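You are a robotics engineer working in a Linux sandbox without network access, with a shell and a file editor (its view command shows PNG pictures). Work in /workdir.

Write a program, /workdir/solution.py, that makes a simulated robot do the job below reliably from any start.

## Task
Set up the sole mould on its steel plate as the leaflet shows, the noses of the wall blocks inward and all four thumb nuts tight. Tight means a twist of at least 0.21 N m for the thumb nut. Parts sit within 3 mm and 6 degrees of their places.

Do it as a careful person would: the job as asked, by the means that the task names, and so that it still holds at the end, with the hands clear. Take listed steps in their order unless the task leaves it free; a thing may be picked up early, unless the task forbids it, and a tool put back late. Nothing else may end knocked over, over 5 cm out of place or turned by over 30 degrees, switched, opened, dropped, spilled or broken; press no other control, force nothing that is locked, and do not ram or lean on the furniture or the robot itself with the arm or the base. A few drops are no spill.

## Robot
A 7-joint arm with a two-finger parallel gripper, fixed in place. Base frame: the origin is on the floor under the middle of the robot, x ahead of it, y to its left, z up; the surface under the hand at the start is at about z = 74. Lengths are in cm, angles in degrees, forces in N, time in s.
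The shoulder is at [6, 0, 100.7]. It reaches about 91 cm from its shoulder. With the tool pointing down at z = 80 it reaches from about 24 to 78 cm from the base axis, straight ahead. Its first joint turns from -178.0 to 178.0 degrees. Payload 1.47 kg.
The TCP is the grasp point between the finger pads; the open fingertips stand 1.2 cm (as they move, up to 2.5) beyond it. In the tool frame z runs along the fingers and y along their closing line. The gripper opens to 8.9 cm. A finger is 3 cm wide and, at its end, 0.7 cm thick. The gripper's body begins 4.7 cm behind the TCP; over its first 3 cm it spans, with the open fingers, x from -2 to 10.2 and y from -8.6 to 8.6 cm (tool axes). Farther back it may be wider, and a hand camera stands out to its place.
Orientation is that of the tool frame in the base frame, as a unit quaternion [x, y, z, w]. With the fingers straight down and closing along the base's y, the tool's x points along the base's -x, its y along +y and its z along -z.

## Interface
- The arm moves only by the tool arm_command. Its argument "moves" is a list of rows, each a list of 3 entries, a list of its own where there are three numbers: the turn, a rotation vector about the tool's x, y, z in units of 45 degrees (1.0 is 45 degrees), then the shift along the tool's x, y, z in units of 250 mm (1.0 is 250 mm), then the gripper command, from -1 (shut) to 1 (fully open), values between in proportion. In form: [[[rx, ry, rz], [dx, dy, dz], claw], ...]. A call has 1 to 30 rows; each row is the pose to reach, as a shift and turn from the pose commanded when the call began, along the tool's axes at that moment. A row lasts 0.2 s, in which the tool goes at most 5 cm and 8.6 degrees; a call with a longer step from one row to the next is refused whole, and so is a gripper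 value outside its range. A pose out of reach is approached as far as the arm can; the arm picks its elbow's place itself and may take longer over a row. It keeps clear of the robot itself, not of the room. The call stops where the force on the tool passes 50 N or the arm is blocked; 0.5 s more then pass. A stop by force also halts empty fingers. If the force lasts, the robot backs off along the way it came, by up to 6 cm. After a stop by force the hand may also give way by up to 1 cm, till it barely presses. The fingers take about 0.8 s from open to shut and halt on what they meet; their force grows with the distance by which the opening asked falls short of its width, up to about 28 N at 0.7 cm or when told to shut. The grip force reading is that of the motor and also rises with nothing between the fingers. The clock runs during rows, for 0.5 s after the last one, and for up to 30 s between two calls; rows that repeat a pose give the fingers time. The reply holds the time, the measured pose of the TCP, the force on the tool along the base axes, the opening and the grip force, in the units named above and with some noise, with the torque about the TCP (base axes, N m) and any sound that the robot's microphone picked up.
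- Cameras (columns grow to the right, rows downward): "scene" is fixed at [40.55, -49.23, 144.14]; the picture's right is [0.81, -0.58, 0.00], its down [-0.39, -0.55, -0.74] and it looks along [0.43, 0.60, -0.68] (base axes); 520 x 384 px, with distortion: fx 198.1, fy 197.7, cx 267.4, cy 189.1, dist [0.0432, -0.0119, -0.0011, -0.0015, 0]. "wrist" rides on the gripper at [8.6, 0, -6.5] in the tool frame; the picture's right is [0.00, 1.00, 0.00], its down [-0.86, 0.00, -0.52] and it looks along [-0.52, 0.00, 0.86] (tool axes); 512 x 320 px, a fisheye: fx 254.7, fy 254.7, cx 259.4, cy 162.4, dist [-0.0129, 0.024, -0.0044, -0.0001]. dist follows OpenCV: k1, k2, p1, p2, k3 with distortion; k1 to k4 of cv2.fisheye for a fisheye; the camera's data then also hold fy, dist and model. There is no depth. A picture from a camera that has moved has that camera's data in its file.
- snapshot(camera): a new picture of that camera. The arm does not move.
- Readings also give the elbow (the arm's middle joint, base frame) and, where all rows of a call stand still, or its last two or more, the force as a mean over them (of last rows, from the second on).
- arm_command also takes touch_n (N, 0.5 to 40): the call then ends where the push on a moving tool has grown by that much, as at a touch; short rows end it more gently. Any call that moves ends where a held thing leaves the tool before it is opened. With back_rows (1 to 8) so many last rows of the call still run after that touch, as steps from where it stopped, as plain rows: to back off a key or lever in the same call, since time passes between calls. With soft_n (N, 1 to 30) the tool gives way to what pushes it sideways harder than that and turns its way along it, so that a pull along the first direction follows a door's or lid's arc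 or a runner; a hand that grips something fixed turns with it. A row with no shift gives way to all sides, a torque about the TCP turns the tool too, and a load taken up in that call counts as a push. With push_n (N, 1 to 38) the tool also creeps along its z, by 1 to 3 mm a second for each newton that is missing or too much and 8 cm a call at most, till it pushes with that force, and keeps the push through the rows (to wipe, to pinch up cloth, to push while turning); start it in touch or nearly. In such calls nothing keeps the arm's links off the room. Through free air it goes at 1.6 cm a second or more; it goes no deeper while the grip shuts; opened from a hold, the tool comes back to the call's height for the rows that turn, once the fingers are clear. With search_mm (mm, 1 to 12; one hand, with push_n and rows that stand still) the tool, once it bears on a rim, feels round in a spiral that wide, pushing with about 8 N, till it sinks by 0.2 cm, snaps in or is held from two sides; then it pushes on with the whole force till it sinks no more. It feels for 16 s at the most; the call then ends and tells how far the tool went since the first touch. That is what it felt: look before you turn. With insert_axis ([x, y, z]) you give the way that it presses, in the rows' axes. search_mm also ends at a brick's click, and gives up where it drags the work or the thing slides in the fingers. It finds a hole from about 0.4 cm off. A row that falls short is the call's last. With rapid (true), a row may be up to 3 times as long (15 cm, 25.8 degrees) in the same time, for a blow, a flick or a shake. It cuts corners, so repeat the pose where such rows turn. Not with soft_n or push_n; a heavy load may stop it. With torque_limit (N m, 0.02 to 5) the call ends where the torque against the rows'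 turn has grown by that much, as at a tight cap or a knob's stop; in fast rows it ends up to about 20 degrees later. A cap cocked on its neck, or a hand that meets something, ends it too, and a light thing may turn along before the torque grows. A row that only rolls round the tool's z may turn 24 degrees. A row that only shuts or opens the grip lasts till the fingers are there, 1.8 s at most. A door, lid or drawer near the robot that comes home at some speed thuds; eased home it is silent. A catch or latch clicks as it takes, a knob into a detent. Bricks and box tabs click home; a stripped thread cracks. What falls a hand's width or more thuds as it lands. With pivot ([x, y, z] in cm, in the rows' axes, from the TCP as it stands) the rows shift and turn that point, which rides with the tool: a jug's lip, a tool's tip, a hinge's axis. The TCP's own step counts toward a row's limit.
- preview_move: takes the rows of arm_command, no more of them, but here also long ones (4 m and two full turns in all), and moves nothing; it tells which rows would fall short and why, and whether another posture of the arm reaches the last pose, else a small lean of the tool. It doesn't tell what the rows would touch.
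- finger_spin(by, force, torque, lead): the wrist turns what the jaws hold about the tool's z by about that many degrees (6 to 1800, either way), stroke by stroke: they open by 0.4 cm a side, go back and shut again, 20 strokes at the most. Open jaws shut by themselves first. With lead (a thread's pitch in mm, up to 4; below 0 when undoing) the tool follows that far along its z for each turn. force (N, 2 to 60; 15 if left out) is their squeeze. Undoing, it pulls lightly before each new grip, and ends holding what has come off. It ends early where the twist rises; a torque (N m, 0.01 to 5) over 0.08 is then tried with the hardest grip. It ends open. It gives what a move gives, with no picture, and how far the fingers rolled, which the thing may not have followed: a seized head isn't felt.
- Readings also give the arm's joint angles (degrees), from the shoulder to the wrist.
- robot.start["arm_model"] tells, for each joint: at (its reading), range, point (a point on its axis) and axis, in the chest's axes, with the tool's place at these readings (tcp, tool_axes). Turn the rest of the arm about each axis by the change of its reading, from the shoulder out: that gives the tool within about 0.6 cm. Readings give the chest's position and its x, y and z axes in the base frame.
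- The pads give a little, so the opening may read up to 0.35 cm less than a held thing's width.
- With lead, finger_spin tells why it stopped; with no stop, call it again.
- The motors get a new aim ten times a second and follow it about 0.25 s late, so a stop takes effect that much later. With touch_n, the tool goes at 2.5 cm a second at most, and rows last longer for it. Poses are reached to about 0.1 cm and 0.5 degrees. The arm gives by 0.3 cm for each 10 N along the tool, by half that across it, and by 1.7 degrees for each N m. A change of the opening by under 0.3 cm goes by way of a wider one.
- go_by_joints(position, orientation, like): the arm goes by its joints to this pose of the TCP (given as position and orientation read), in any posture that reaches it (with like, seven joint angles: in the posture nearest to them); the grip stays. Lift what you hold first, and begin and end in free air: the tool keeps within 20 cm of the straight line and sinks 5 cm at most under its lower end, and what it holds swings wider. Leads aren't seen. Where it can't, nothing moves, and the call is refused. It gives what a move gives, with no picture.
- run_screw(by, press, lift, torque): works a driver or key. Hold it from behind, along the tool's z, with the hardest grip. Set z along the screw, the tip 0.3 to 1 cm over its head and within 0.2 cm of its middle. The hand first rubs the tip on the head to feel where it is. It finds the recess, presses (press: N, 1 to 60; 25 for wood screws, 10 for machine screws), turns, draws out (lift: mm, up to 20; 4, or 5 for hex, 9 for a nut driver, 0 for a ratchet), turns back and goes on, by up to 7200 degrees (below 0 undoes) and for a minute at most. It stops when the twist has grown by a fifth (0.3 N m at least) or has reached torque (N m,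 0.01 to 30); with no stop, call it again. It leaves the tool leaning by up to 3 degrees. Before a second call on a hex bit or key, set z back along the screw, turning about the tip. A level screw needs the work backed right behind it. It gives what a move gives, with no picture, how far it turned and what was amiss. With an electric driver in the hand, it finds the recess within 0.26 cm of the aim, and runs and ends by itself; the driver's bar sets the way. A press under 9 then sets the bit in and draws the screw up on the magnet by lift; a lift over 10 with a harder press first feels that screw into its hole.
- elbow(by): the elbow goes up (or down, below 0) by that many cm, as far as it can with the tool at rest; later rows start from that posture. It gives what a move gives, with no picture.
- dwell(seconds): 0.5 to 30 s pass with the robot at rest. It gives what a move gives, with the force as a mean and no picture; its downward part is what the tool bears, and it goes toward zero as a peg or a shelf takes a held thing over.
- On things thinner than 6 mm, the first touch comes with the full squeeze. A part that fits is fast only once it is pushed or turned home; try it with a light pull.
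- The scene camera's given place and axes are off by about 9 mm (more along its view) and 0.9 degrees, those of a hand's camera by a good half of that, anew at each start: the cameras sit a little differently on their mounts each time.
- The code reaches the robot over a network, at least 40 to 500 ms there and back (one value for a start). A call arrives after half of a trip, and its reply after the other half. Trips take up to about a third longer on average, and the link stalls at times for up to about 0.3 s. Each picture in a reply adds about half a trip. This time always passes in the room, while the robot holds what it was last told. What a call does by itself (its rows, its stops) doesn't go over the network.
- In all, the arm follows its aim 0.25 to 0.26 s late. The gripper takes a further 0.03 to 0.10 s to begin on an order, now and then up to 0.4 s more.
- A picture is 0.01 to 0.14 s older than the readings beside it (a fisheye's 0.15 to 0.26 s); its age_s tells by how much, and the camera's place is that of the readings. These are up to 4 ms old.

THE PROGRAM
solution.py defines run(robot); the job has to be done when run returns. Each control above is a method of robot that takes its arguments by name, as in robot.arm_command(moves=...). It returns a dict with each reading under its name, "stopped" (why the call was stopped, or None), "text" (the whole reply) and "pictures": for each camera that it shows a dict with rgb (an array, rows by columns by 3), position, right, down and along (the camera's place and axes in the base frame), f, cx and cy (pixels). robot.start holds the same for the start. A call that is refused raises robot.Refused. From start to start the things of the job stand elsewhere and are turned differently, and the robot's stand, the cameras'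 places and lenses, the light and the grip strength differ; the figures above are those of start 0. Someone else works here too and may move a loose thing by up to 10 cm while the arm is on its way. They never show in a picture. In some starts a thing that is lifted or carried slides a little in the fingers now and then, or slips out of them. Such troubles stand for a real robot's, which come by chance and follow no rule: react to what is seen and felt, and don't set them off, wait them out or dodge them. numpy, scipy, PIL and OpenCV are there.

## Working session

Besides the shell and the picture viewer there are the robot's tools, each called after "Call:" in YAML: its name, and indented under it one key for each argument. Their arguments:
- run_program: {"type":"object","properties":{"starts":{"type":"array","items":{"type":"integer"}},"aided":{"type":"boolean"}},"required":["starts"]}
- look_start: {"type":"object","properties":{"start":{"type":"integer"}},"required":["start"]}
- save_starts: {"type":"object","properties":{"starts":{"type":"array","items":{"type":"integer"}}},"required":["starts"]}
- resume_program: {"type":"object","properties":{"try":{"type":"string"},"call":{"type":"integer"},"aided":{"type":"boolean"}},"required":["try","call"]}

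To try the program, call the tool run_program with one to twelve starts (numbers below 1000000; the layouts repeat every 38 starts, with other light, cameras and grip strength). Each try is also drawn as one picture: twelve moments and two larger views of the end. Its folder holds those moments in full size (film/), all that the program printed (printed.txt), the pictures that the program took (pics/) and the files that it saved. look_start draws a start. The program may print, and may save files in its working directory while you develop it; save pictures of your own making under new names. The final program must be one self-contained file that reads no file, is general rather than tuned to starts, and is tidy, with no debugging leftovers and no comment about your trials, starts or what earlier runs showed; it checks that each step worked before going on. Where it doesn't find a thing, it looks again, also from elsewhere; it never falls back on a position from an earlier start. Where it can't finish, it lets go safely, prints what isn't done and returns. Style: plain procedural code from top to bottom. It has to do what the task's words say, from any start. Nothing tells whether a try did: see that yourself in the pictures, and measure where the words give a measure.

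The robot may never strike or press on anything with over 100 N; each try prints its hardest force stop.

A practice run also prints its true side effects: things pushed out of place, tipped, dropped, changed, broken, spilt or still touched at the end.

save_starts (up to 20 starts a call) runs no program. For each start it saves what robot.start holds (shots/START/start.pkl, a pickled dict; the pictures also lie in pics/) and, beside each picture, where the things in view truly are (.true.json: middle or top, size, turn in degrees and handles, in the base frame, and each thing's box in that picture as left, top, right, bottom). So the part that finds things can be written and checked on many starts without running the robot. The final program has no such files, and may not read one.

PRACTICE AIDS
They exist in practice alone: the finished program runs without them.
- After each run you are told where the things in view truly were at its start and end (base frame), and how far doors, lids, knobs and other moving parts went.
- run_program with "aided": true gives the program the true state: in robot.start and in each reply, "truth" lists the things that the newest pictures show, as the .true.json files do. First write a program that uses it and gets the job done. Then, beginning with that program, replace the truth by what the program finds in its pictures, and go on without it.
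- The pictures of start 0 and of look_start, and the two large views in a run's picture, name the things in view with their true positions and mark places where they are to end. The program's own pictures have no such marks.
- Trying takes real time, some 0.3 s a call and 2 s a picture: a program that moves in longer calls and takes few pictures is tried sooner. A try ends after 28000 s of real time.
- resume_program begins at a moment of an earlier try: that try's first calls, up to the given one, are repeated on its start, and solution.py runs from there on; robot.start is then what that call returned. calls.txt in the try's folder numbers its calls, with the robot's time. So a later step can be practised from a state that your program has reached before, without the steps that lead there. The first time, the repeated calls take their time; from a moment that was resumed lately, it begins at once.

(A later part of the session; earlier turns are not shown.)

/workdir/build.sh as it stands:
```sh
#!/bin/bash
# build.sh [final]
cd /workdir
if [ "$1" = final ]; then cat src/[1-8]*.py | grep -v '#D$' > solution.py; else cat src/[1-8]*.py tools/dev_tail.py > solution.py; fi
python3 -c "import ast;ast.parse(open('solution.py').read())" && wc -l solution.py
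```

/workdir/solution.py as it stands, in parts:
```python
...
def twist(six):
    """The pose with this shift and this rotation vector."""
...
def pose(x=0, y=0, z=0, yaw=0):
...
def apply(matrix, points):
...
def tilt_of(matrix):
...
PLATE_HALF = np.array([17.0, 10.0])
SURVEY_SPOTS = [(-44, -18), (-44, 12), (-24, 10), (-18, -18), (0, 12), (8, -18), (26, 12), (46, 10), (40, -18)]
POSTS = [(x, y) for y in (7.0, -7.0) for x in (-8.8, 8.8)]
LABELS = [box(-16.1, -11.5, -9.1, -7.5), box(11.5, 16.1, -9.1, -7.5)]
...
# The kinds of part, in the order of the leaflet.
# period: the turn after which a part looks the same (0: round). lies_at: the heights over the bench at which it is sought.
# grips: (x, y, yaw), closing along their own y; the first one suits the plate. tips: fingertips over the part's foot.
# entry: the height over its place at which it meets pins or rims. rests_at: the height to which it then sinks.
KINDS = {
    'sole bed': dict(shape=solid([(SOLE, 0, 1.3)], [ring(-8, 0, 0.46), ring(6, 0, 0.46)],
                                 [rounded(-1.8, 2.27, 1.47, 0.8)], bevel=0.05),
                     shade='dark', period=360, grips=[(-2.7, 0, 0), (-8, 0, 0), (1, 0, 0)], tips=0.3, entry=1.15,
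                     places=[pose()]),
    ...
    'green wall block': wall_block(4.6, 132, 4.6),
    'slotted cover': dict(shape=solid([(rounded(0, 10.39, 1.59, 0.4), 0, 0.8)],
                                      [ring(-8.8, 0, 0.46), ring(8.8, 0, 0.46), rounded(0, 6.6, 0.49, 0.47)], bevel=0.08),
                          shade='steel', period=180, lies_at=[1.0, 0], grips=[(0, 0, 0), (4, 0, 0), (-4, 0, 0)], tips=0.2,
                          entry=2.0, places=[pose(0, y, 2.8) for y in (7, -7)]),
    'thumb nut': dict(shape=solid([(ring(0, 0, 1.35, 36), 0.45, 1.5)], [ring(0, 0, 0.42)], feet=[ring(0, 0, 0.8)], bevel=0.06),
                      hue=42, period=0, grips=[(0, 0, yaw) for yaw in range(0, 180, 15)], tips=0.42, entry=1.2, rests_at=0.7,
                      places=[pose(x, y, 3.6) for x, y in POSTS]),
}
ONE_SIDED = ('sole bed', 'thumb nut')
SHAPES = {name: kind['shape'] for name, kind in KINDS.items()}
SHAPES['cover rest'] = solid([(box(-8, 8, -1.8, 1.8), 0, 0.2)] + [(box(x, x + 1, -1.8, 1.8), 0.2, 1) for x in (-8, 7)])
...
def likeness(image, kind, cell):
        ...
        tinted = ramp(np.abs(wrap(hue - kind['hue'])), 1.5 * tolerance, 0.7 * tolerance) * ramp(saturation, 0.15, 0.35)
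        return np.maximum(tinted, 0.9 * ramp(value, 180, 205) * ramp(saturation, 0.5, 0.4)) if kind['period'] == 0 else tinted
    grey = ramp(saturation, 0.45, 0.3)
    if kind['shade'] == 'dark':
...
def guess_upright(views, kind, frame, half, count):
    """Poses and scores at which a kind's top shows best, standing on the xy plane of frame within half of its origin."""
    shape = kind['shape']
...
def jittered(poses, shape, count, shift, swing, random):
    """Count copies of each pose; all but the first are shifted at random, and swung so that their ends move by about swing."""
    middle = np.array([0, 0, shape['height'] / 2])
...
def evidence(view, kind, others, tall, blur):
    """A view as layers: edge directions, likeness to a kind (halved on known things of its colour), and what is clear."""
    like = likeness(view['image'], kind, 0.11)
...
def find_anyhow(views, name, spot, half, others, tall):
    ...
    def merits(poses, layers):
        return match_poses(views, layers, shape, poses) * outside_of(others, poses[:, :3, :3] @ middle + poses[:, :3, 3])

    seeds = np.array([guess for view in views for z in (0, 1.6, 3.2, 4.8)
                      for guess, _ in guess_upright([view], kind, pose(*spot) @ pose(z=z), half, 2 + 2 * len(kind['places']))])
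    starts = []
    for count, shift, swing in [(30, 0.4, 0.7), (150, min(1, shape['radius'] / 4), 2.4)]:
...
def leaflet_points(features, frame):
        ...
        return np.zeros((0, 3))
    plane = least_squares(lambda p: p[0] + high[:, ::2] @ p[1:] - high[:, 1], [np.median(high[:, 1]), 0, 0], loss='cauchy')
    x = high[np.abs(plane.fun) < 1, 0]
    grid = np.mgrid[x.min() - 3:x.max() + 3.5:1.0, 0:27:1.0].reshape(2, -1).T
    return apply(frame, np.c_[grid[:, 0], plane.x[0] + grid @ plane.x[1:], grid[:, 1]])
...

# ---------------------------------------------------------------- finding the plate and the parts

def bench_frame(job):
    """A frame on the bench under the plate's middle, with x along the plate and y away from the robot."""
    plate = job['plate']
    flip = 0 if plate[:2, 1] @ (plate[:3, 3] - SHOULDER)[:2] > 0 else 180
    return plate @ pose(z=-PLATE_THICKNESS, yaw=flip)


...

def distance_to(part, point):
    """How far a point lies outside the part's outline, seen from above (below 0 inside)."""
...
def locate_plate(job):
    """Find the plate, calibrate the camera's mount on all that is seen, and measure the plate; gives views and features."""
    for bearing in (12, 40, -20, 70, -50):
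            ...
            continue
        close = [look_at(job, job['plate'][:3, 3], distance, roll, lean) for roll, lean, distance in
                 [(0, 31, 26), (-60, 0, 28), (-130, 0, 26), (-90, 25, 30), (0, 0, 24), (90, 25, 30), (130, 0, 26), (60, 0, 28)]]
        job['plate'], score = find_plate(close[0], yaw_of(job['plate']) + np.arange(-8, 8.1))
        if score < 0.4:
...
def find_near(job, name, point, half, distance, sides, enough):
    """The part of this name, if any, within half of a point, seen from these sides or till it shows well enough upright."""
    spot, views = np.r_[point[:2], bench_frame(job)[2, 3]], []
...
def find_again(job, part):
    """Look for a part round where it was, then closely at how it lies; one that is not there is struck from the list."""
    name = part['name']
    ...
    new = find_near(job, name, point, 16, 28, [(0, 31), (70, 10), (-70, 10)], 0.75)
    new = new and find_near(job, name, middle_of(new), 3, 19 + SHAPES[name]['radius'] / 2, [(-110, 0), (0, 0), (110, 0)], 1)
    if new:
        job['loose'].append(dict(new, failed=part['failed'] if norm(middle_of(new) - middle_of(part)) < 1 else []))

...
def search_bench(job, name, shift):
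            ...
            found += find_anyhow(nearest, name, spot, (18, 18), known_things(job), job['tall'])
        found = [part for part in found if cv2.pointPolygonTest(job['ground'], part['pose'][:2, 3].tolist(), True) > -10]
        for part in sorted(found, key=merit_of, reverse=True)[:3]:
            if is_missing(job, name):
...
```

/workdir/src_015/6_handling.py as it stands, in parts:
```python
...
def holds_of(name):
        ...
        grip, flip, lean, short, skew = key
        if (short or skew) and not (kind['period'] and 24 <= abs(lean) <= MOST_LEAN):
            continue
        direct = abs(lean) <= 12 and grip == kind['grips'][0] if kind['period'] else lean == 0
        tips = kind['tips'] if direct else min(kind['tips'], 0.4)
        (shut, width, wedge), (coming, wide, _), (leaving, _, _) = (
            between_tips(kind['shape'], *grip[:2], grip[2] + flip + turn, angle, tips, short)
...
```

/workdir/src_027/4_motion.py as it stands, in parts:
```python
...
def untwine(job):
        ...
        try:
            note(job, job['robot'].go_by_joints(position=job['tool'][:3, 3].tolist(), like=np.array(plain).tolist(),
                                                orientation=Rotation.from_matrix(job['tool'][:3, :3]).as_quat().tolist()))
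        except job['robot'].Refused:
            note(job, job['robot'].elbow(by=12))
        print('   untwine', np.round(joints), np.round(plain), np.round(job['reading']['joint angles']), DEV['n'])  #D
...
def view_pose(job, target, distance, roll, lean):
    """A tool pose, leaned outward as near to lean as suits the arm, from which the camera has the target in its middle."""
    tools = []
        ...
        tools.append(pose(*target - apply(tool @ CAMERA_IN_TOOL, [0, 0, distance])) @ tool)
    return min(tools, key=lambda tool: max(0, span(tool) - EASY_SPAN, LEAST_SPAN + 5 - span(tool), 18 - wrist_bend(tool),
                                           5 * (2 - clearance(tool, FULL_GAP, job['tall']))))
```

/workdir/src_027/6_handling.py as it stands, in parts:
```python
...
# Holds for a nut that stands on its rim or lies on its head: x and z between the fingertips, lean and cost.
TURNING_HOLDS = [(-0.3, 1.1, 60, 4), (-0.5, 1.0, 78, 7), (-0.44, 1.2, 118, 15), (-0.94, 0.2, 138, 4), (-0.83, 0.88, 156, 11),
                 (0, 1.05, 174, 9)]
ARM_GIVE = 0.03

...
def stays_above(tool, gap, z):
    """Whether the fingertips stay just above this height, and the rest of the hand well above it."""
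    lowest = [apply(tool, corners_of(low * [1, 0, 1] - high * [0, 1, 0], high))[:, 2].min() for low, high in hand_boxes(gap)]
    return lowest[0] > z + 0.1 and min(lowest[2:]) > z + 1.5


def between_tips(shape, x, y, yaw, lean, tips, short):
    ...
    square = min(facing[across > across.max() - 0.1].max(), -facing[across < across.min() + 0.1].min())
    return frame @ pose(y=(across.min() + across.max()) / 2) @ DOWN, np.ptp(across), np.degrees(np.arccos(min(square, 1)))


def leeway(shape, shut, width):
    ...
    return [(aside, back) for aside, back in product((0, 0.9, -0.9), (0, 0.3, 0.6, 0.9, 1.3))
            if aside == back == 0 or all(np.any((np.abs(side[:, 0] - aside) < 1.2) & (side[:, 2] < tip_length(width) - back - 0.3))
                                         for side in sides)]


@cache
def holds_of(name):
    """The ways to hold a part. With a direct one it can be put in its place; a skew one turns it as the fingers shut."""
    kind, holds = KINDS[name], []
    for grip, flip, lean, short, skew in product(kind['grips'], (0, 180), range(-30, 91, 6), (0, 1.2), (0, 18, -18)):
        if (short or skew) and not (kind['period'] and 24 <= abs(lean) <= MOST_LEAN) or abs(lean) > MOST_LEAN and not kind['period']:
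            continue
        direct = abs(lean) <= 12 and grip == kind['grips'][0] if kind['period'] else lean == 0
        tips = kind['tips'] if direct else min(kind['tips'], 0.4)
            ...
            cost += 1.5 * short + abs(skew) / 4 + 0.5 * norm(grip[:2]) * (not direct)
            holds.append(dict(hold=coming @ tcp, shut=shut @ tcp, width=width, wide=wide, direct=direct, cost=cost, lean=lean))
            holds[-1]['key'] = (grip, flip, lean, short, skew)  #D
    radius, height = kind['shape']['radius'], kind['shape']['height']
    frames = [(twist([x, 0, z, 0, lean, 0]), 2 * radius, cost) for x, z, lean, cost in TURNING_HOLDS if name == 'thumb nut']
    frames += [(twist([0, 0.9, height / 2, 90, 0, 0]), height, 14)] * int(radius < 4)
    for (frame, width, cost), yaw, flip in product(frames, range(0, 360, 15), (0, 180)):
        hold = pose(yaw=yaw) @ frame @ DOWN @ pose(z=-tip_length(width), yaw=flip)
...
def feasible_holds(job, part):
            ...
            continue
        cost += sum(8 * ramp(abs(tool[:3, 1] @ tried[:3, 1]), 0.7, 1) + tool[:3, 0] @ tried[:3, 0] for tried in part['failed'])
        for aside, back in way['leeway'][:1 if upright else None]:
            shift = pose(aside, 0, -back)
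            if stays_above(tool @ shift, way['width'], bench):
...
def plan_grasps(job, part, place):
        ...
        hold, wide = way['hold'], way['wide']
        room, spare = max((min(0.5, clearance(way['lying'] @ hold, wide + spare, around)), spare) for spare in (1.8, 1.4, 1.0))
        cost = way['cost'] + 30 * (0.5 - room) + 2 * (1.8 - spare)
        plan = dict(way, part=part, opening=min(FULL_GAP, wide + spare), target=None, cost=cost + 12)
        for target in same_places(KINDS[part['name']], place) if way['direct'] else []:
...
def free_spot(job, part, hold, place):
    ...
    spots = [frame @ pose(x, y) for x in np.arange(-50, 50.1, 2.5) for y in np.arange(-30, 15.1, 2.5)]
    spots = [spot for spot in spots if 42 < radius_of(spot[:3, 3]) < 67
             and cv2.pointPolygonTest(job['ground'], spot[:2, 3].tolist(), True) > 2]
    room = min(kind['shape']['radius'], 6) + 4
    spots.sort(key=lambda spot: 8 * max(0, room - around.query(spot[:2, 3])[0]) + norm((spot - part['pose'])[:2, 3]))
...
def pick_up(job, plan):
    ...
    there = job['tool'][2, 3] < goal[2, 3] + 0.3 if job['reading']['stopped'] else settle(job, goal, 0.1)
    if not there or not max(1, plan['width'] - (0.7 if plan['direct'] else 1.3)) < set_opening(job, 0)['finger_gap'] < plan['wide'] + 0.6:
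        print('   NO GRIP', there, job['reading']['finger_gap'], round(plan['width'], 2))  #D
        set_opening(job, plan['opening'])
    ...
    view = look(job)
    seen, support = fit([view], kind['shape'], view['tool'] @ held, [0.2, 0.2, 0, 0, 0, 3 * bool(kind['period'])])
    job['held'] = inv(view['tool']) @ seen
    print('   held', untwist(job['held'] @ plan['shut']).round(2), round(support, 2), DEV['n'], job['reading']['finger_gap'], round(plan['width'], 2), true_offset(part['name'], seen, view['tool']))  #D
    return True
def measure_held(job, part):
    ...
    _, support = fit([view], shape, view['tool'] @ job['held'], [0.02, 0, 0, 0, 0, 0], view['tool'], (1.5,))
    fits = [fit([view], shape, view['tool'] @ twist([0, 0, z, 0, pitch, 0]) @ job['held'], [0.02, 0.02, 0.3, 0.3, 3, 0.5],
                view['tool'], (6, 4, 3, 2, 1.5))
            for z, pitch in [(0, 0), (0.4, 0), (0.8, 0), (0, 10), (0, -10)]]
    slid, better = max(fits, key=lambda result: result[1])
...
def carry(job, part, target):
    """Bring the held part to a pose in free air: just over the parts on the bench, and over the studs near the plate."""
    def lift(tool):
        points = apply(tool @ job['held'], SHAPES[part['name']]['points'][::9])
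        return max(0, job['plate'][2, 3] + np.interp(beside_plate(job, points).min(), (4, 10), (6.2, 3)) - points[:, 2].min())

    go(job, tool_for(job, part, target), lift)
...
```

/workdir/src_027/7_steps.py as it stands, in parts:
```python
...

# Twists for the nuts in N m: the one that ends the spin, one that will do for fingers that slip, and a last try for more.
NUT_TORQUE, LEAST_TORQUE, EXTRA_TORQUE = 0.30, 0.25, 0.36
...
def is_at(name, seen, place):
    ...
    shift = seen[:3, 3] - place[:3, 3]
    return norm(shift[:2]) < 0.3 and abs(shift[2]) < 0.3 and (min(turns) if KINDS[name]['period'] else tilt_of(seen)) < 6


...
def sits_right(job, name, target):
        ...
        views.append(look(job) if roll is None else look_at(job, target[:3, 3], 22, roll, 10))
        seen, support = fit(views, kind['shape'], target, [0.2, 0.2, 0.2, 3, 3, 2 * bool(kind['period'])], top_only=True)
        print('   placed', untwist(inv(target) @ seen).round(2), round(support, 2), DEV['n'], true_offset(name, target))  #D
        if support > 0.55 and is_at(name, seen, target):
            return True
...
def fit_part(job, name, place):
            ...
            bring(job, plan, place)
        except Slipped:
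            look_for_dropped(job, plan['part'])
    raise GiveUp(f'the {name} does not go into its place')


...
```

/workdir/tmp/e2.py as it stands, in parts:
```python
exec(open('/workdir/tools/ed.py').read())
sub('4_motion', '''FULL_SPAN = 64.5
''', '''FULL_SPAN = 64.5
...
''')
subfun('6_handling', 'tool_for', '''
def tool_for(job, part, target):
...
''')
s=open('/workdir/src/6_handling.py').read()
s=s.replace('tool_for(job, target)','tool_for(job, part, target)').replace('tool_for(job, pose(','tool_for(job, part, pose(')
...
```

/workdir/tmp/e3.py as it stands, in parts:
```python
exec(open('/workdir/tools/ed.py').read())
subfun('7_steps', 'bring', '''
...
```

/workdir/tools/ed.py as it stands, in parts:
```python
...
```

```bash
cd /workdir && cp solution.py tmp/before.py && cat > tmp/e.py <<'E'
exec(open('tools/ed.py').read())
sub('7_steps', """        except Slipped:
            look_for_dropped(job, plan['part'])
""", """        except Slipped:
            plan['part']['failed'].append(plan['lying'] @ plan['hold'])
            look_for_dropped(job, plan['part'])
""")
sub('2_things', """# period: the turn after which a part looks the same (0: round). lies_at: the heights over the bench at which it is sought.
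# grips: (x, y, yaw), closing along their own y; the first one suits the plate. tips: fingertips over the part's foot.
# entry: the height over its place at which it meets pins or rims. rests_at: the height to which it then sinks.
""", """#   period:   the turn after which a part looks the same (0: round)
#   lies_at:  the heights over the bench at which it is sought
#   grips:    (x, y, yaw), closing along their own y; the first one suits the plate
#   tips:     the height of the fingertips over the part's foot
#   entry:    the height over its place at which it meets pins or rims
#   rests_at: the height to which it then sinks
""")
sub('2_things', """    'slotted cover': dict(shape=solid([(rounded(0, 10.39, 1.59, 0.4), 0, 0.8)],
                                      [ring(-8.8, 0, 0.46), ring(8.8, 0, 0.46), rounded(0, 6.6, 0.49, 0.47)], bevel=0.08),
                          shade='steel', period=180, lies_at=[1.0, 0], grips=[(0, 0, 0), (4, 0, 0), (-4, 0, 0)], tips=0.2,
                          entry=2.0, places=[pose(0, y, 2.8) for y in (7, -7)]),
    'thumb nut': dict(shape=solid([(ring(0, 0, 1.35, 36), 0.45, 1.5)], [ring(0, 0, 0.42)], feet=[ring(0, 0, 0.8)], bevel=0.06),
                      hue=42, period=0, grips=[(0, 0, yaw) for yaw in range(0, 180, 15)], tips=0.42, entry=1.2, rests_at=0.7,
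                      places=[pose(x, y, 3.6) for x, y in POSTS]),
""", """    'slotted cover': dict(shape=solid([(rounded(0, 10.39, 1.59, 0.4), 0, 0.8)],
                                      [ring(-8.8, 0, 0.46), ring(8.8, 0, 0.46), rounded(0, 6.6, 0.49, 0.47)],
                                      bevel=0.08),
                          shade='steel', period=180, lies_at=[1.0, 0], grips=[(0, 0, 0), (4, 0, 0), (-4, 0, 0)],
                          tips=0.2, entry=2.0, places=[pose(0, y, 2.8) for y in (7, -7)]),
    'thumb nut': dict(shape=solid([(ring(0, 0, 1.35, 36), 0.45, 1.5)], [ring(0, 0, 0.42)], feet=[ring(0, 0, 0.8)],
                                  bevel=0.06),
                      hue=42, period=0, grips=[(0, 0, yaw) for yaw in range(0, 180, 15)], tips=0.42, entry=1.2,
                      rests_at=0.7, places=[pose(x, y, 3.6) for x, y in POSTS]),
""")
sub('3_vision', """        return np.maximum(tinted, 0.9 * ramp(value, 180, 205) * ramp(saturation, 0.5, 0.4)) if kind['period'] == 0 else tinted
""", """        glinting = 0.9 * ramp(value, 180, 205) * ramp(saturation, 0.5, 0.4)
        return np.maximum(tinted, glinting) if kind['period'] == 0 else tinted
""")
sub('3_vision', '''"""Poses and scores at which a kind's top shows best, standing on the xy plane of frame within half of its origin."""''',
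 '''"""Poses and scores at which a kind's top shows best, standing on frame's xy plane within half of its origin."""''')
sub('3_vision', '''"""Count copies of each pose; all but the first are shifted at random, and swung so that their ends move by about swing."""''',
 '''"""Count copies of each pose; all but the first are shifted and swung at random (their ends by about swing)."""''')
sub('3_vision', '''"""A view as layers: edge directions, likeness to a kind (halved on known things of its colour), and what is clear."""''',
 '''"""A view as layers: edge directions, likeness to a kind (halved on known things of its colour), clear mask."""''')
sub('3_vision', """        return match_poses(views, layers, shape, poses) * outside_of(others, poses[:, :3, :3] @ middle + poses[:, :3, 3])

    seeds = np.array([guess for view in views for z in (0, 1.6, 3.2, 4.8)
                      for guess, _ in guess_upright([view], kind, pose(*spot) @ pose(z=z), half, 2 + 2 * len(kind['places']))])
""", """        middles = poses[:, :3, :3] @ middle + poses[:, :3, 3]
        return match_poses(views, layers, shape, poses) * outside_of(others, middles)

    seeds = np.array([guess for view in views for z in (0, 1.6, 3.2, 4.8) for guess, _ in
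                      guess_upright([view], kind, pose(*spot) @ pose(z=z), half, 2 + 2 * len(kind['places']))])
""")
sub('3_vision', """    plane = least_squares(lambda p: p[0] + high[:, ::2] @ p[1:] - high[:, 1], [np.median(high[:, 1]), 0, 0], loss='cauchy')
""", """    plane = least_squares(lambda p: p[0] + high[:, ::2] @ p[1:] - high[:, 1], [np.median(high[:, 1]), 0, 0],
                          loss='cauchy')
""")
sub('4_motion', """        try:
            note(job, job['robot'].go_by_joints(position=job['tool'][:3, 3].tolist(), like=np.array(plain).tolist(),
                                                orientation=Rotation.from_matrix(job['tool'][:3, :3]).as_quat().tolist()))
""", """        orientation = Rotation.from_matrix(job['tool'][:3, :3]).as_quat()
        try:
            note(job, job['robot'].go_by_joints(position=job['tool'][:3, 3].tolist(), orientation=orientation.tolist(),
                                                like=np.array(plain).tolist()))
""")
sub('4_motion', '''"""A tool pose, leaned outward as near to lean as suits the arm, from which the camera has the target in its middle."""''',
 '''"""A tool pose, leaned outward as near to lean as suits the arm, from which the camera looks at the target."""''')
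sub('4_motion', """    return min(tools, key=lambda tool: max(0, span(tool) - EASY_SPAN, LEAST_SPAN + 5 - span(tool), 18 - wrist_bend(tool),
                                           5 * (2 - clearance(tool, FULL_GAP, job['tall']))))
""", """    return min(tools, key=lambda tool: max(0, span(tool) - EASY_SPAN, LEAST_SPAN + 5 - span(tool),
                                           18 - wrist_bend(tool), 5 * (2 - clearance(tool, FULL_GAP, job['tall']))))
""")
sub('5_survey', '''"""Find the plate, calibrate the camera's mount on all that is seen, and measure the plate; gives views and features."""''',
 '''"""Find the plate, calibrate the camera's mount on all that is seen, measure the plate; gives views and features."""''')
sub('5_survey', """        close = [look_at(job, job['plate'][:3, 3], distance, roll, lean) for roll, lean, distance in
                 [(0, 31, 26), (-60, 0, 28), (-130, 0, 26), (-90, 25, 30), (0, 0, 24), (90, 25, 30), (130, 0, 26), (60, 0, 28)]]
""", """        close = [look_at(job, job['plate'][:3, 3], *way) for way in PLATE_VIEWS]
""")
sub('2_things', """SURVEY_SPOTS = [(-44, -18), (-44, 12), (-24, 10), (-18, -18), (0, 12), (8, -18), (26, 12), (46, 10), (40, -18)]
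""", "")
sub('4_motion', """# ---------------------------------------------------------------- finding the plate and the parts
""", """# ---------------------------------------------------------------- finding the plate and the parts

# Distance, roll and lean of the views of the plate, and the spots round it at which the camera looks for parts.
PLATE_VIEWS = [(26, 0, 31), (28, -60, 0), (26, -130, 0), (30, -90, 25),
               (24, 0, 0), (30, 90, 25), (26, 130, 0), (28, 60, 0)]
SURVEY_SPOTS = [(-44, -18), (-44, 12), (-24, 10), (-18, -18), (0, 12), (8, -18), (26, 12), (46, 10), (40, -18)]

""") if 'finding the plate and the parts' in open('src/4_motion.py').read() else sub('5_survey', """# ---------------------------------------------------------------- finding the plate and the parts
""", """# ---------------------------------------------------------------- finding the plate and the parts

# Distance, roll and lean of the views of the plate, and the spots round it at which the camera looks for parts.
PLATE_VIEWS = [(26, 0, 31), (28, -60, 0), (26, -130, 0), (30, -90, 25),
               (24, 0, 0), (30, 90, 25), (26, 130, 0), (28, 60, 0)]
SURVEY_SPOTS = [(-44, -18), (-44, 12), (-24, 10), (-18, -18), (0, 12), (8, -18), (26, 12), (46, 10), (40, -18)]

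""")
sub('5_survey', '''"""The part of this name, if any, within half of a point, seen from these sides or till it shows well enough upright."""''',
 '''"""The part of this name, if any, within half of a point; looks from these sides till it shows well upright."""''')
sub('5_survey', '''"""Look for a part round where it was, then closely at how it lies; one that is not there is struck from the list."""''',
 '''"""Look for a part round where it was, then closely at how it lies; if it is gone it is struck from the list."""''')
sub('5_survey', """    new = new and find_near(job, name, middle_of(new), 3, 19 + SHAPES[name]['radius'] / 2, [(-110, 0), (0, 0), (110, 0)], 1)
    if new:
""", """    if new:
        distance = 19 + SHAPES[name]['radius'] / 2
        new = find_near(job, name, middle_of(new), 3, distance, [(-110, 0), (0, 0), (110, 0)], 1)
    if new:
""")
sub('5_survey', """        found = [part for part in found if cv2.pointPolygonTest(job['ground'], part['pose'][:2, 3].tolist(), True) > -10]
""", """        found = [part for part in found if within_ground(job, part['pose'][:3, 3]) > -10]
""")
sub('5_survey', """def distance_to(part, point):""", '''def within_ground(job, point):
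    """How far a point lies inside the ground on which the parts were found (below 0 outside)."""
    return cv2.pointPolygonTest(job['ground'], point[:2].tolist(), True)


def distance_to(part, point):''')
sub('6_handling', """    spots = [spot for spot in spots if 42 < radius_of(spot[:3, 3]) < 67
             and cv2.pointPolygonTest(job['ground'], spot[:2, 3].tolist(), True) > 2]
""", """    spots = [spot for spot in spots if 42 < radius_of(spot[:3, 3]) < 67 and within_ground(job, spot[:3, 3]) > 2]
""")
sub('6_handling', """TURNING_HOLDS = [(-0.3, 1.1, 60, 4), (-0.5, 1.0, 78, 7), (-0.44, 1.2, 118, 15), (-0.94, 0.2, 138, 4), (-0.83, 0.88, 156, 11),
                 (0, 1.05, 174, 9)]
""", """TURNING_HOLDS = [(-0.3, 1.1, 60, 4), (-0.5, 1.0, 78, 7), (-0.44, 1.2, 118, 15),
                 (-0.94, 0.2, 138, 4), (-0.83, 0.88, 156, 11), (0, 1.05, 174, 9)]
""")
sub('6_handling', """    lowest = [apply(tool, corners_of(low * [1, 0, 1] - high * [0, 1, 0], high))[:, 2].min() for low, high in hand_boxes(gap)]
""", """    lowest = [apply(tool, corners_of(low * [1, 0, 1] - high * [0, 1, 0], high))[:, 2].min()
              for low, high in hand_boxes(gap)]
""")
sub('6_handling', """    return frame @ pose(y=(across.min() + across.max()) / 2) @ DOWN, np.ptp(across), np.degrees(np.arccos(min(square, 1)))
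""", """    centred = frame @ pose(y=(across.min() + across.max()) / 2) @ DOWN
    return centred, np.ptp(across), np.degrees(np.arccos(min(square, 1)))
""")
sub('6_handling', """            if aside == back == 0 or all(np.any((np.abs(side[:, 0] - aside) < 1.2) & (side[:, 2] < tip_length(width) - back - 0.3))
                                         for side in sides)]
""", """            if aside == back == 0
            or all(np.any((np.abs(side[:, 0] - aside) < 1.2) & (side[:, 2] < tip_length(width) - back - 0.3))
                   for side in sides)]
""")
sub('6_handling', '''"""The ways to hold a part. With a direct one it can be put in its place; a skew one turns it as the fingers shut."""''',
 '''"""The ways to hold a part. A direct one can put it in its place; a skew one turns it as the fingers shut."""''')
sub('6_handling', """        if (short or skew) and not (kind['period'] and 24 <= abs(lean) <= MOST_LEAN) or abs(lean) > MOST_LEAN and not kind['period']:
            continue
""", """        if (short or skew) and not (kind['period'] and 24 <= abs(lean) <= MOST_LEAN):
            continue
        if abs(lean) > MOST_LEAN and not kind['period']:
            continue
""")
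sub('6_handling', """            holds.append(dict(hold=coming @ tcp, shut=shut @ tcp, width=width, wide=wide, direct=direct, cost=cost, lean=lean))
""", """            holds.append(dict(hold=coming @ tcp, shut=shut @ tcp, width=width, wide=wide, direct=direct, cost=cost,
                              lean=lean))
""")
sub('6_handling', """    frames = [(twist([x, 0, z, 0, lean, 0]), 2 * radius, cost) for x, z, lean, cost in TURNING_HOLDS if name == 'thumb nut']
""", """    frames = [(twist([x, 0, z, 0, lean, 0]), 2 * radius, cost)
              for x, z, lean, cost in TURNING_HOLDS if name == 'thumb nut']
""")
sub('6_handling', """        cost += sum(8 * ramp(abs(tool[:3, 1] @ tried[:3, 1]), 0.7, 1) + tool[:3, 0] @ tried[:3, 0] for tried in part['failed'])
""", """        cost += sum(8 * ramp(abs(tool[:3, 1] @ tried[:3, 1]), 0.7, 1) + tool[:3, 0] @ tried[:3, 0]
                    for tried in part['failed'])
""")
sub('6_handling', """        room, spare = max((min(0.5, clearance(way['lying'] @ hold, wide + spare, around)), spare) for spare in (1.8, 1.4, 1.0))
""", """        room, spare = max((min(0.5, clearance(way['lying'] @ hold, wide + spare, around)), spare)
                          for spare in (1.8, 1.4, 1.0))
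""")
sub('6_handling', """    if not there or not max(1, plan['width'] - (0.7 if plan['direct'] else 1.3)) < set_opening(job, 0)['finger_gap'] < plan['wide'] + 0.6:
""", """    least_gap = max(1, plan['width'] - (0.7 if plan['direct'] else 1.3))
    if not there or not least_gap < set_opening(job, 0)['finger_gap'] < plan['wide'] + 0.6:
""")
sub('6_handling', """    fits = [fit([view], shape, view['tool'] @ twist([0, 0, z, 0, pitch, 0]) @ job['held'], [0.02, 0.02, 0.3, 0.3, 3, 0.5],
                view['tool'], (6, 4, 3, 2, 1.5))
""", """    fits = [fit([view], shape, view['tool'] @ twist([0, 0, z, 0, pitch, 0]) @ job['held'],
                [0.02, 0.02, 0.3, 0.3, 3, 0.5], view['tool'], (6, 4, 3, 2, 1.5))
""")
sub('6_handling', '''"""Bring the held part to a pose in free air: just over the parts on the bench, and over the studs near the plate."""''',
 '''"""Bring the held part to a pose in free air, just over the parts on the bench and over the plate's studs."""''')
sub('6_handling', """        return max(0, job['plate'][2, 3] + np.interp(beside_plate(job, points).min(), (4, 10), (6.2, 3)) - points[:, 2].min())
""", """        over_plate = np.interp(beside_plate(job, points).min(), (4, 10), (6.2, 3))
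        return max(0, job['plate'][2, 3] + over_plate - points[:, 2].min())
""")
s=open('src/6_handling.py').read()+open('src/7_steps.py').read()
f='7_steps' if '# Twists for the nuts' in open('src/7_steps.py').read() else '6_handling'
sub(f, "# Twists for the nuts in N m: the one that ends the spin, one that will do for fingers that slip, and a last try for more.",
 "# Twists for the nuts in N m: one that ends the spin, one that will do for fingers that slip, and a last try for more.")
sub('7_steps', """    return norm(shift[:2]) < 0.3 and abs(shift[2]) < 0.3 and (min(turns) if KINDS[name]['period'] else tilt_of(seen)) < 6
""", """    turn = min(turns) if KINDS[name]['period'] else tilt_of(seen)
    return norm(shift[:2]) < 0.3 and abs(shift[2]) < 0.3 and turn < 6
""")
sub('7_steps', """        seen, support = fit(views, kind['shape'], target, [0.2, 0.2, 0.2, 3, 3, 2 * bool(kind['period'])], top_only=True)
""", """        seen, support = fit(views, kind['shape'], target, [0.2, 0.2, 0.2, 3, 3, 2 * bool(kind['period'])],
                            top_only=True)
""")
E
python3 tmp/e.py; ./build.sh final; awk 'length>120{print FNR": "$0}' solution.py; python3 - <<'E'
import ast, builtins
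src=open('/workdir/solution.py').read(); t=ast.parse(src)
defs={n.name for n in t.body if isinstance(n,(ast.FunctionDef,ast.ClassDef))}
for n in t.body:
    if isinstance(n,ast.Assign):
        for x in ast.walk(n.targets[0]):
            if isinstance(x,ast.Name): defs.add(x.id)
    if isinstance(n,(ast.Import,ast.ImportFrom)):
        for a in n.names: defs.add(a.asname or a.name)
used={x.id for x in ast.walk(t) if isinstance(x,ast.Name) and isinstance(x.ctx,ast.Load)}
print('unused', defs-used)
import symtable
def walk(s):
    for x in s.get_symbols():
        if x.is_global() and x.is_referenced() and x.get_name() not in defs and not hasattr(builtins,x.get_name()): print('undefined', s.get_name(), x.get_name())
        if s.get_type()=='function' and x.is_local() and not x.is_referenced() and x.get_name()!='_' and not any(x.get_name() in c.get_frees() for c in s.get_children() if c.get_type()=='function'): print('unused local', s.get_name(), x.get_name())
    for c in s.get_children(): walk(c)
walk(symtable.symtable(src,'s','exec'))
E
grep -n -B3 -A8 'finding the plate and the parts' solution.py
```

```text
1457 solution.py
unused {'run'}
undefined top y
undefined top x
undefined top side
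undefined top height
undefined top label
undefined top rib
undefined top yaw
undefined top name
undefined top kind
unused local solid bevel
unused local solid point
unused local genexpr .0
unused local wall_block x
unused local genexpr .0
unused local misses placed
unused local genexpr .0
unused local genexpr .0
unused local genexpr .0
unused local genexpr .0
unused local edge_directions blur
unused local genexpr .0
unused local find_upright guess
unused local find_anyhow spot
unused local find_anyhow half
unused local genexpr .0
unused local genexpr blur
unused local genexpr .0
unused local genexpr .0
unused local genexpr .0
unused local command claw
unused local straight start
unused local travel lift
unused local travel end
unused local genexpr .0
unused local survey shift
unused local survey frame
unused local locate_plate rough
unused local find_on_bench job
unused local find_on_bench views
unused local find_on_bench frame
unused local find_on_bench half
unused local find_on_bench count
unused local list_loose_parts views
unused local genexpr .0
unused local genexpr .0
unused local genexpr .0
unused local genexpr .0
unused local genexpr .0
unused local genexpr .0
unused local genexpr .0
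unused local obstacles without
unused local stays_above tool
unused local leeway local
unused local leeway sides
unused local genexpr .0
unused local genexpr .0
unused local same_places place
unused local genexpr .0
unused local genexpr .0
unused local free_spot place
unused local free_spot frame
unused local genexpr .0
unused local genexpr .0
unused local measure slack
unused local measure kind
unused local measure view
unused local pick_up support
unused local genexpr .0
871-                                           18 - wrist_bend(tool), 5 * (2 - clearance(tool, FULL_GAP, job['tall']))))
872-
873-
874:# ---------------------------------------------------------------- finding the plate and the parts
875-
876-# Distance, roll and lean of the views of the plate, and the spots round it at which the camera looks for parts.
877-PLATE_VIEWS = [(26, 0, 31), (28, -60, 0), (26, -130, 0), (30, -90, 25),
878-               (24, 0, 0), (30, 90, 25), (26, 130, 0), (28, 60, 0)]
879-SURVEY_SPOTS = [(-44, -18), (-44, 12), (-24, 10), (-18, -18), (0, 12), (8, -18), (26, 12), (46, 10), (40, -18)]
880-
881-
882-def bench_frame(job):
```

```bash
cd /workdir && cat > tmp/e.py <<'E'
exec(open('tools/ed.py').read())
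sub('6_handling', "    seen, support = fit([view], kind['shape'], view['tool'] @ held,", "    seen, _ = fit([view], kind['shape'], view['tool'] @ held,")
sub('6_handling', "round(support, 2), DEV['n'], job['reading']['finger_gap'], round(plan['width'], 2)", "round(_, 2), DEV['n'], job['reading']['finger_gap'], round(plan['width'], 2)")
E
python3 tmp/e.py; ./build.sh; python3 -c "
import sys; sys.path.insert(0,'.'); import solution as s
print(len(s.holds_of('heel pad')), len(s.holds_of('thumb nut')), len(s.holds_of('slotted cover')))"; rm -rf __pycache__; df -h /workdir | tail -1
```

```text
1533 solution.py
350 648 306
/dev/vda        252G  7.3G   74G   9% /
```

Call:
run_program:
  starts: [33,34,35,36,37]
  aided: false

```text
start 33: the program ran to its end; ended at 398 s after 177 calls; force stops 0; side effects: none; picture: runs/028_start33/film.png
truly, at the start (base frame, cm): mould plate middle [54.7, 28.5, 77.1], turned -46.0 degrees; sole bed middle [38.2, 17.3, 74.6], turned 135.0 degrees; arch pad middle [18.2, 40.5, 74.7], turned 30.0 degrees; heel pad middle [25.2, 60.8, 75.4], turned -160.0 degrees; toe pad middle [91.9, 11.8, 75.4], turned -141.0 degrees; red wall block middle [62.5, -3.7, 75.4], turned -73.0 degrees; blue wall block middle [74.7, 4.8, 75.4], turned 169.0 degrees; green wall block middle [80.8, -3.9, 75.4], turned -5.0 degrees; slotted cover middle [73.7, 14.6, 75.4], turned 44.0 degrees; red wall block middle [48.6, 54.0, 75.4], turned 45.0 degrees; blue wall block middle [11.9, 46.3, 75.4], turned -141.0 degrees; green wall block middle [12.3, 63.0, 75.4], turned 70.0 degrees; slotted cover middle [33.7, 48.8, 75.4], turned 36.0 degrees; thumb nut middle [21.3, 35.7, 74.7], turned 164.0 degrees; thumb nut middle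 [8.9, 52.3, 74.7], turned 1.0 degrees; thumb nut middle [56.5, 1.9, 74.7], turned -106.0 degrees
truly, at the end (base frame, cm): mould plate middle [54.7, 28.5, 77.1], turned -46.0 degrees; sole bed middle [54.7, 28.5, 76.0], turned -47.0 degrees; arch pad middle [53.4, 29.8, 76.6], turned -47.0 degrees; heel pad middle [46.6, 37.1, 76.8], turned -46.0 degrees; toe pad middle [91.9, 11.8, 75.4], turned -141.0 degrees; red wall block middle [62.5, -3.7, 75.4], turned -73.0 degrees; blue wall block middle [74.7, 4.8, 75.4], turned 169.0 degrees; green wall block middle [80.8, -3.9, 75.4], turned -5.0 degrees; slotted cover middle [73.7, 14.6, 75.4], turned 44.0 degrees; red wall block middle [48.6, 54.0, 75.4], turned 45.0 degrees; blue wall block middle [11.9, 46.3, 75.4], turned -141.0 degrees; green wall block middle [12.3, 63.0, 75.4], turned 70.0 degrees; slotted cover middle [33.7, 48.8, 75.4], turned 36.0 degrees; thumb nut middle [21.3, 35.7, 74.7], turned 164.0 degrees; thumb nut middle [8.9, 52.3, 74.7], turned 1.0 degrees; thumb nut middle [56.5, 1.9, 74.7], turned -106.0 degrees
Stopped: the toe pad cannot be gripped where it lies. Not fitted: toe pad, red wall block, red wall block, blue wall block, blue wall block, green wall block, green wall block, slotted cover, slotted 
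real 617 s, cpu 180 s, 177 calls

start 34: the program ran to its end; ended at 1534 s after 522 calls; force stops 0; side effects: none; picture: runs/028_start34/film.png
truly, at the start (base frame, cm): mould plate middle [51.6, -12.9, 77.1], turned -88.0 degrees; sole bed middle [32.8, -10.6, 74.6], turned 80.0 degrees; arch pad middle [37.9, 25.8, 74.7], turned 94.0 degrees; heel pad middle [57.9, 33.2, 75.4], turned 157.0 degrees; toe pad middle [59.5, -51.5, 75.4], turned 51.0 degrees; red wall block middle [35.4, -28.8, 75.4], turned -126.0 degrees; blue wall block middle [33.9, -52.9, 75.4], turned -57.0 degrees; green wall block middle [36.5, -60.5, 75.4], turned -111.0 degrees; slotted cover middle [50.0, -36.4, 75.4], turned 5.0 degrees; red wall block middle [60.0, 19.0, 75.4], turned -109.0 degrees; blue wall block middle [64.2, 10.9, 75.4], turned -20.0 degrees; green wall block middle [32.3, 32.6, 75.4], turned 49.0 degrees; slotted cover middle [44.8, 13.8, 75.4], turned 24.0 degrees; thumb nut middle [50.5, 23.4, 74.7], turned -116.0 degrees; thumb nut middle [29.0, 11.4, 74.7], turned -32.0 degrees; thumb nut middle [28.7, -25.7, 74.7], turned 103.0 degrees
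truly, at the end (base frame, cm): mould plate middle [51.6, -12.9, 77.1], turned -88.0 degrees; sole bed middle [51.6, -12.9, 76.0], turned -88.0 degrees; arch pad middle [51.5, -11.1, 76.6], turned -88.0 degrees; heel pad middle [51.1, -1.1, 76.8], turned -88.0 degrees; toe pad middle [52.1, -24.6, 76.8], turned -87.0 degrees; red wall block middle [57.6, -8.0, 76.8], turned -88.0 degrees; blue wall block middle [57.7, -12.7, 76.8], turned -88.0 degrees; green wall block middle [58.3, -17.2, 76.8], turned -88.0 degrees; slotted cover middle [58.6, -12.6, 78.6], turned -87.0 degrees; red wall block middle [45.3, -8.5, 76.8], turned 91.0 degrees; blue wall block middle [45.5, -13.2, 76.8], turned 93.0 degrees; green wall block middle [45.3, -17.7, 76.8], turned 92.0 degrees; slotted cover middle [44.6, -13.2, 78.6], turned -87.0 degrees; thumb nut middle [58.3, -3.9, 79.8], turned 162.0 degrees; thumb nut middle [44.3, -4.4, 79.8], turned -108.0 degrees; thumb nut middle [59.0, -21.4, 79.8], turned -84.0 degrees
The mould is set up and its four thumb nuts are tight.
real 2362 s, cpu 204 s, 522 calls

start 35: the program ran to its end; ended at 1644 s after 556 calls; force stops 0; side effects: none; picture: runs/028_start35/film.png
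truly, at the start (base frame, cm): mould plate middle [49.1, 38.8, 77.1], turned -49.0 degrees; sole bed middle [29.6, 30.0, 74.6], turned 122.0 degrees; arch pad middle [17.5, 39.2, 74.7], turned 53.0 degrees; heel pad middle [29.5, 69.4, 75.4], turned 152.0 degrees; toe pad middle [83.0, 22.8, 75.4], turned 20.0 degrees; red wall block middle [78.4, 0.8, 75.4], turned -48.0 degrees; blue wall block middle [70.6, 7.2, 75.4], turned -165.0 degrees; green wall block middle [56.7, 2.1, 75.4], turned -105.0 degrees; slotted cover middle [68.5, 25.5, 75.4], turned 36.0 degrees; red wall block middle [18.9, 61.4, 75.4], turned 100.0 degrees; blue wall block middle [10.6, 50.7, 75.4], turned -64.0 degrees; green wall block middle [3.3, 71.3, 75.4], turned 101.0 degrees; slotted cover middle [31.1, 58.3, 75.4], turned 47.0 degrees; thumb nut middle [14.7, 68.5, 74.7], turned -16.0 degrees; thumb nut middle [1.1, 55.3, 74.7], turned 174.0 degrees; thumb nut middle [46.1, 19.9, 74.7], turned 173.0 degrees
truly, at the end (base frame, cm): mould plate middle [49.1, 38.8, 77.1], turned -49.0 degrees; sole bed middle [49.1, 38.8, 76.0], turned -48.0 degrees; arch pad middle [47.9, 40.1, 76.6], turned 131.0 degrees; heel pad middle [41.3, 47.6, 76.8], turned -48.0 degrees; toe pad middle [56.8, 30.0, 76.8], turned -49.0 degrees; red wall block middle [41.4, 38.2, 76.8], turned 130.0 degrees; blue wall block middle [53.6, 42.8, 76.8], turned -49.0 degrees; green wall block middle [47.3, 31.1, 76.8], turned 131.0 degrees; slotted cover middle [54.4, 43.5, 78.6], turned 131.0 degrees; red wall block middle [50.6, 46.3, 76.8], turned -49.0 degrees; blue wall block middle [44.5, 34.7, 76.8], turned 131.0 degrees; green wall block middle [57.0, 39.7, 76.8], turned -49.0 degrees; slotted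 cover middle [43.9, 34.2, 78.6], turned 131.0 degrees; thumb nut middle [38.0, 40.8, 79.8], turned -102.0 degrees; thumb nut middle [49.7, 27.6, 79.8], turned 102.0 degrees; thumb nut middle [48.5, 50.1, 79.8], turned -177.0 degrees
The mould is set up and its four thumb nuts are tight.
real 2516 s, cpu 322 s, 556 calls

start 36: the program ran to its end; ended at 383 s after 159 calls; force stops 0; side effects: none; picture: runs/028_start36/film.png
truly, at the start (base frame, cm): mould plate middle [49.8, 38.7, 77.1], turned -45.0 degrees; sole bed middle [42.0, 18.0, 74.6], turned 121.0 degrees; arch pad middle [7.1, 46.7, 74.7], turned 26.0 degrees; heel pad middle [25.2, 67.0, 75.4], turned 8.0 degrees; toe pad middle [89.6, 11.7, 75.4], turned -167.0 degrees; red wall block middle [79.6, 28.9, 75.4], turned -72.0 degrees; blue wall block middle [80.4, -2.0, 75.4], turned 10.0 degrees; green wall block middle [63.7, 3.1, 75.4], turned 60.0 degrees; slotted cover middle [66.2, 16.5, 75.4], turned 53.0 degrees; red wall block middle [14.4, 48.5, 75.4], turned -129.0 degrees; blue wall block middle [22.7, 44.3, 75.4], turned -76.0 degrees; green wall block middle [7.1, 58.7, 75.4], turned 27.0 degrees; slotted cover middle [32.8, 56.1, 75.4], turned 44.0 degrees; thumb nut middle [24.7, 28.6, 74.7], turned -106.0 degrees; thumb nut middle [16.3, 57.1, 74.7], turned -168.0 degrees; thumb nut middle [55.8, 5.9, 74.7], turned -79.0 degrees
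truly, at the end (base frame, cm): mould plate middle [49.8, 38.7, 77.1], turned -45.0 degrees; sole bed middle [49.7, 38.8, 76.0], turned -45.0 degrees; arch pad middle [48.4, 40.1, 76.6], turned -45.0 degrees; heel pad middle [41.4, 47.0, 76.8], turned -45.0 degrees; toe pad middle [89.6, 11.7, 75.4], turned -167.0 degrees; red wall block middle [79.6, 28.9, 75.4], turned -72.0 degrees; blue wall block middle [80.4, -2.0, 75.4], turned 10.0 degrees; green wall block middle [63.7, 3.1, 75.4], turned 60.0 degrees; slotted cover middle [66.2, 16.5, 75.4], turned 53.0 degrees; red wall block middle [14.4, 48.5, 75.4], turned -129.0 degrees; blue wall block middle [22.7, 44.3, 75.4], turned -76.0 degrees; green wall block middle [7.1, 58.7, 75.4], turned 27.0 degrees; slotted cover middle [32.8, 56.1, 75.4], turned 44.0 degrees; thumb nut middle [24.7, 28.6, 74.7], turned -106.0 degrees; thumb nut middle [16.3, 57.1, 74.7], turned -168.0 degrees; thumb nut middle [55.8, 5.9, 74.7], turned -79.0 degrees
Stopped: the toe pad cannot be gripped where it lies. Not fitted: toe pad, red wall block, red wall block, blue wall block, blue wall block, green wall block, green wall block, slotted cover, slotted 
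real 614 s, cpu 151 s, 159 calls

start 37: the program ran to its end; ended at 1734 s after 529 calls; force stops 0; side effects: none; picture: runs/028_start37/film.png
truly, at the start (base frame, cm): mould plate middle [48.5, 33.0, 77.1], turned -33.0 degrees; sole bed middle [35.3, 19.5, 74.6], turned 136.0 degrees; arch pad middle [2.3, 51.7, 74.7], turned -40.0 degrees; heel pad middle [27.3, 58.6, 75.4], turned 50.0 degrees; toe pad middle [82.7, -1.4, 75.4], turned 5.0 degrees; red wall block middle [52.1, 3.0, 75.4], turned -29.0 degrees; blue wall block middle [71.0, 10.0, 75.4], turned 105.0 degrees; green wall block middle [65.3, 0.8, 75.4], turned -2.0 degrees; slotted cover middle [68.5, 19.5, 75.4], turned 43.0 degrees; red wall block middle [20.8, 67.5, 75.4], turned 139.0 degrees; blue wall block middle [12.5, 55.3, 75.4], turned -31.0 degrees; green wall block middle [21.5, 41.8, 75.4], turned -46.0 degrees; slotted cover middle [33.2, 50.5, 75.4], turned 45.0 degrees; thumb nut middle [20.5, 32.4, 74.7], turned 148.0 degrees; thumb nut middle [15.5, 45.2, 74.7], turned 86.0 degrees; thumb nut middle [78.6, 19.1, 74.7], turned 4.0 degrees
truly, at the end (base frame, cm): mould plate middle [48.5, 33.0, 77.1], turned -33.0 degrees; sole bed middle [48.5, 33.0, 76.0], turned -33.0 degrees; arch pad middle [46.9, 33.9, 76.6], turned -33.0 degrees; heel pad middle [38.6, 39.6, 76.8], turned -33.0 degrees; toe pad middle [58.3, 26.6, 76.8], turned -34.0 degrees; red wall block middle [48.0, 40.6, 76.8], turned -34.0 degrees; blue wall block middle [51.8, 38.1, 76.8], turned -35.0 degrees; green wall block middle [55.9, 35.9, 76.8], turned -34.0 degrees; slotted cover middle [44.7, 27.2, 78.6], turned -34.0 degrees; red wall block middle [41.2, 30.4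, 76.8], turned 146.0 degrees; blue wall block middle [45.1, 28.0, 76.8], turned 147.0 degrees; green wall block middle [48.7, 25.1, 76.8], turned 148.0 degrees; slotted cover middle [52.4, 38.9, 78.6], turned -33.0 degrees; thumb nut middle [45.0, 43.7, 79.8], turned 122.0 degrees; thumb nut middle [37.3, 32.0, 79.8], turned 15.0 degrees; thumb nut middle [52.0, 22.4, 79.8], turned 165.0 degrees
The mould is set up and its four thumb nuts are tight.
real 2582 s, cpu 207 s, 529 calls
```

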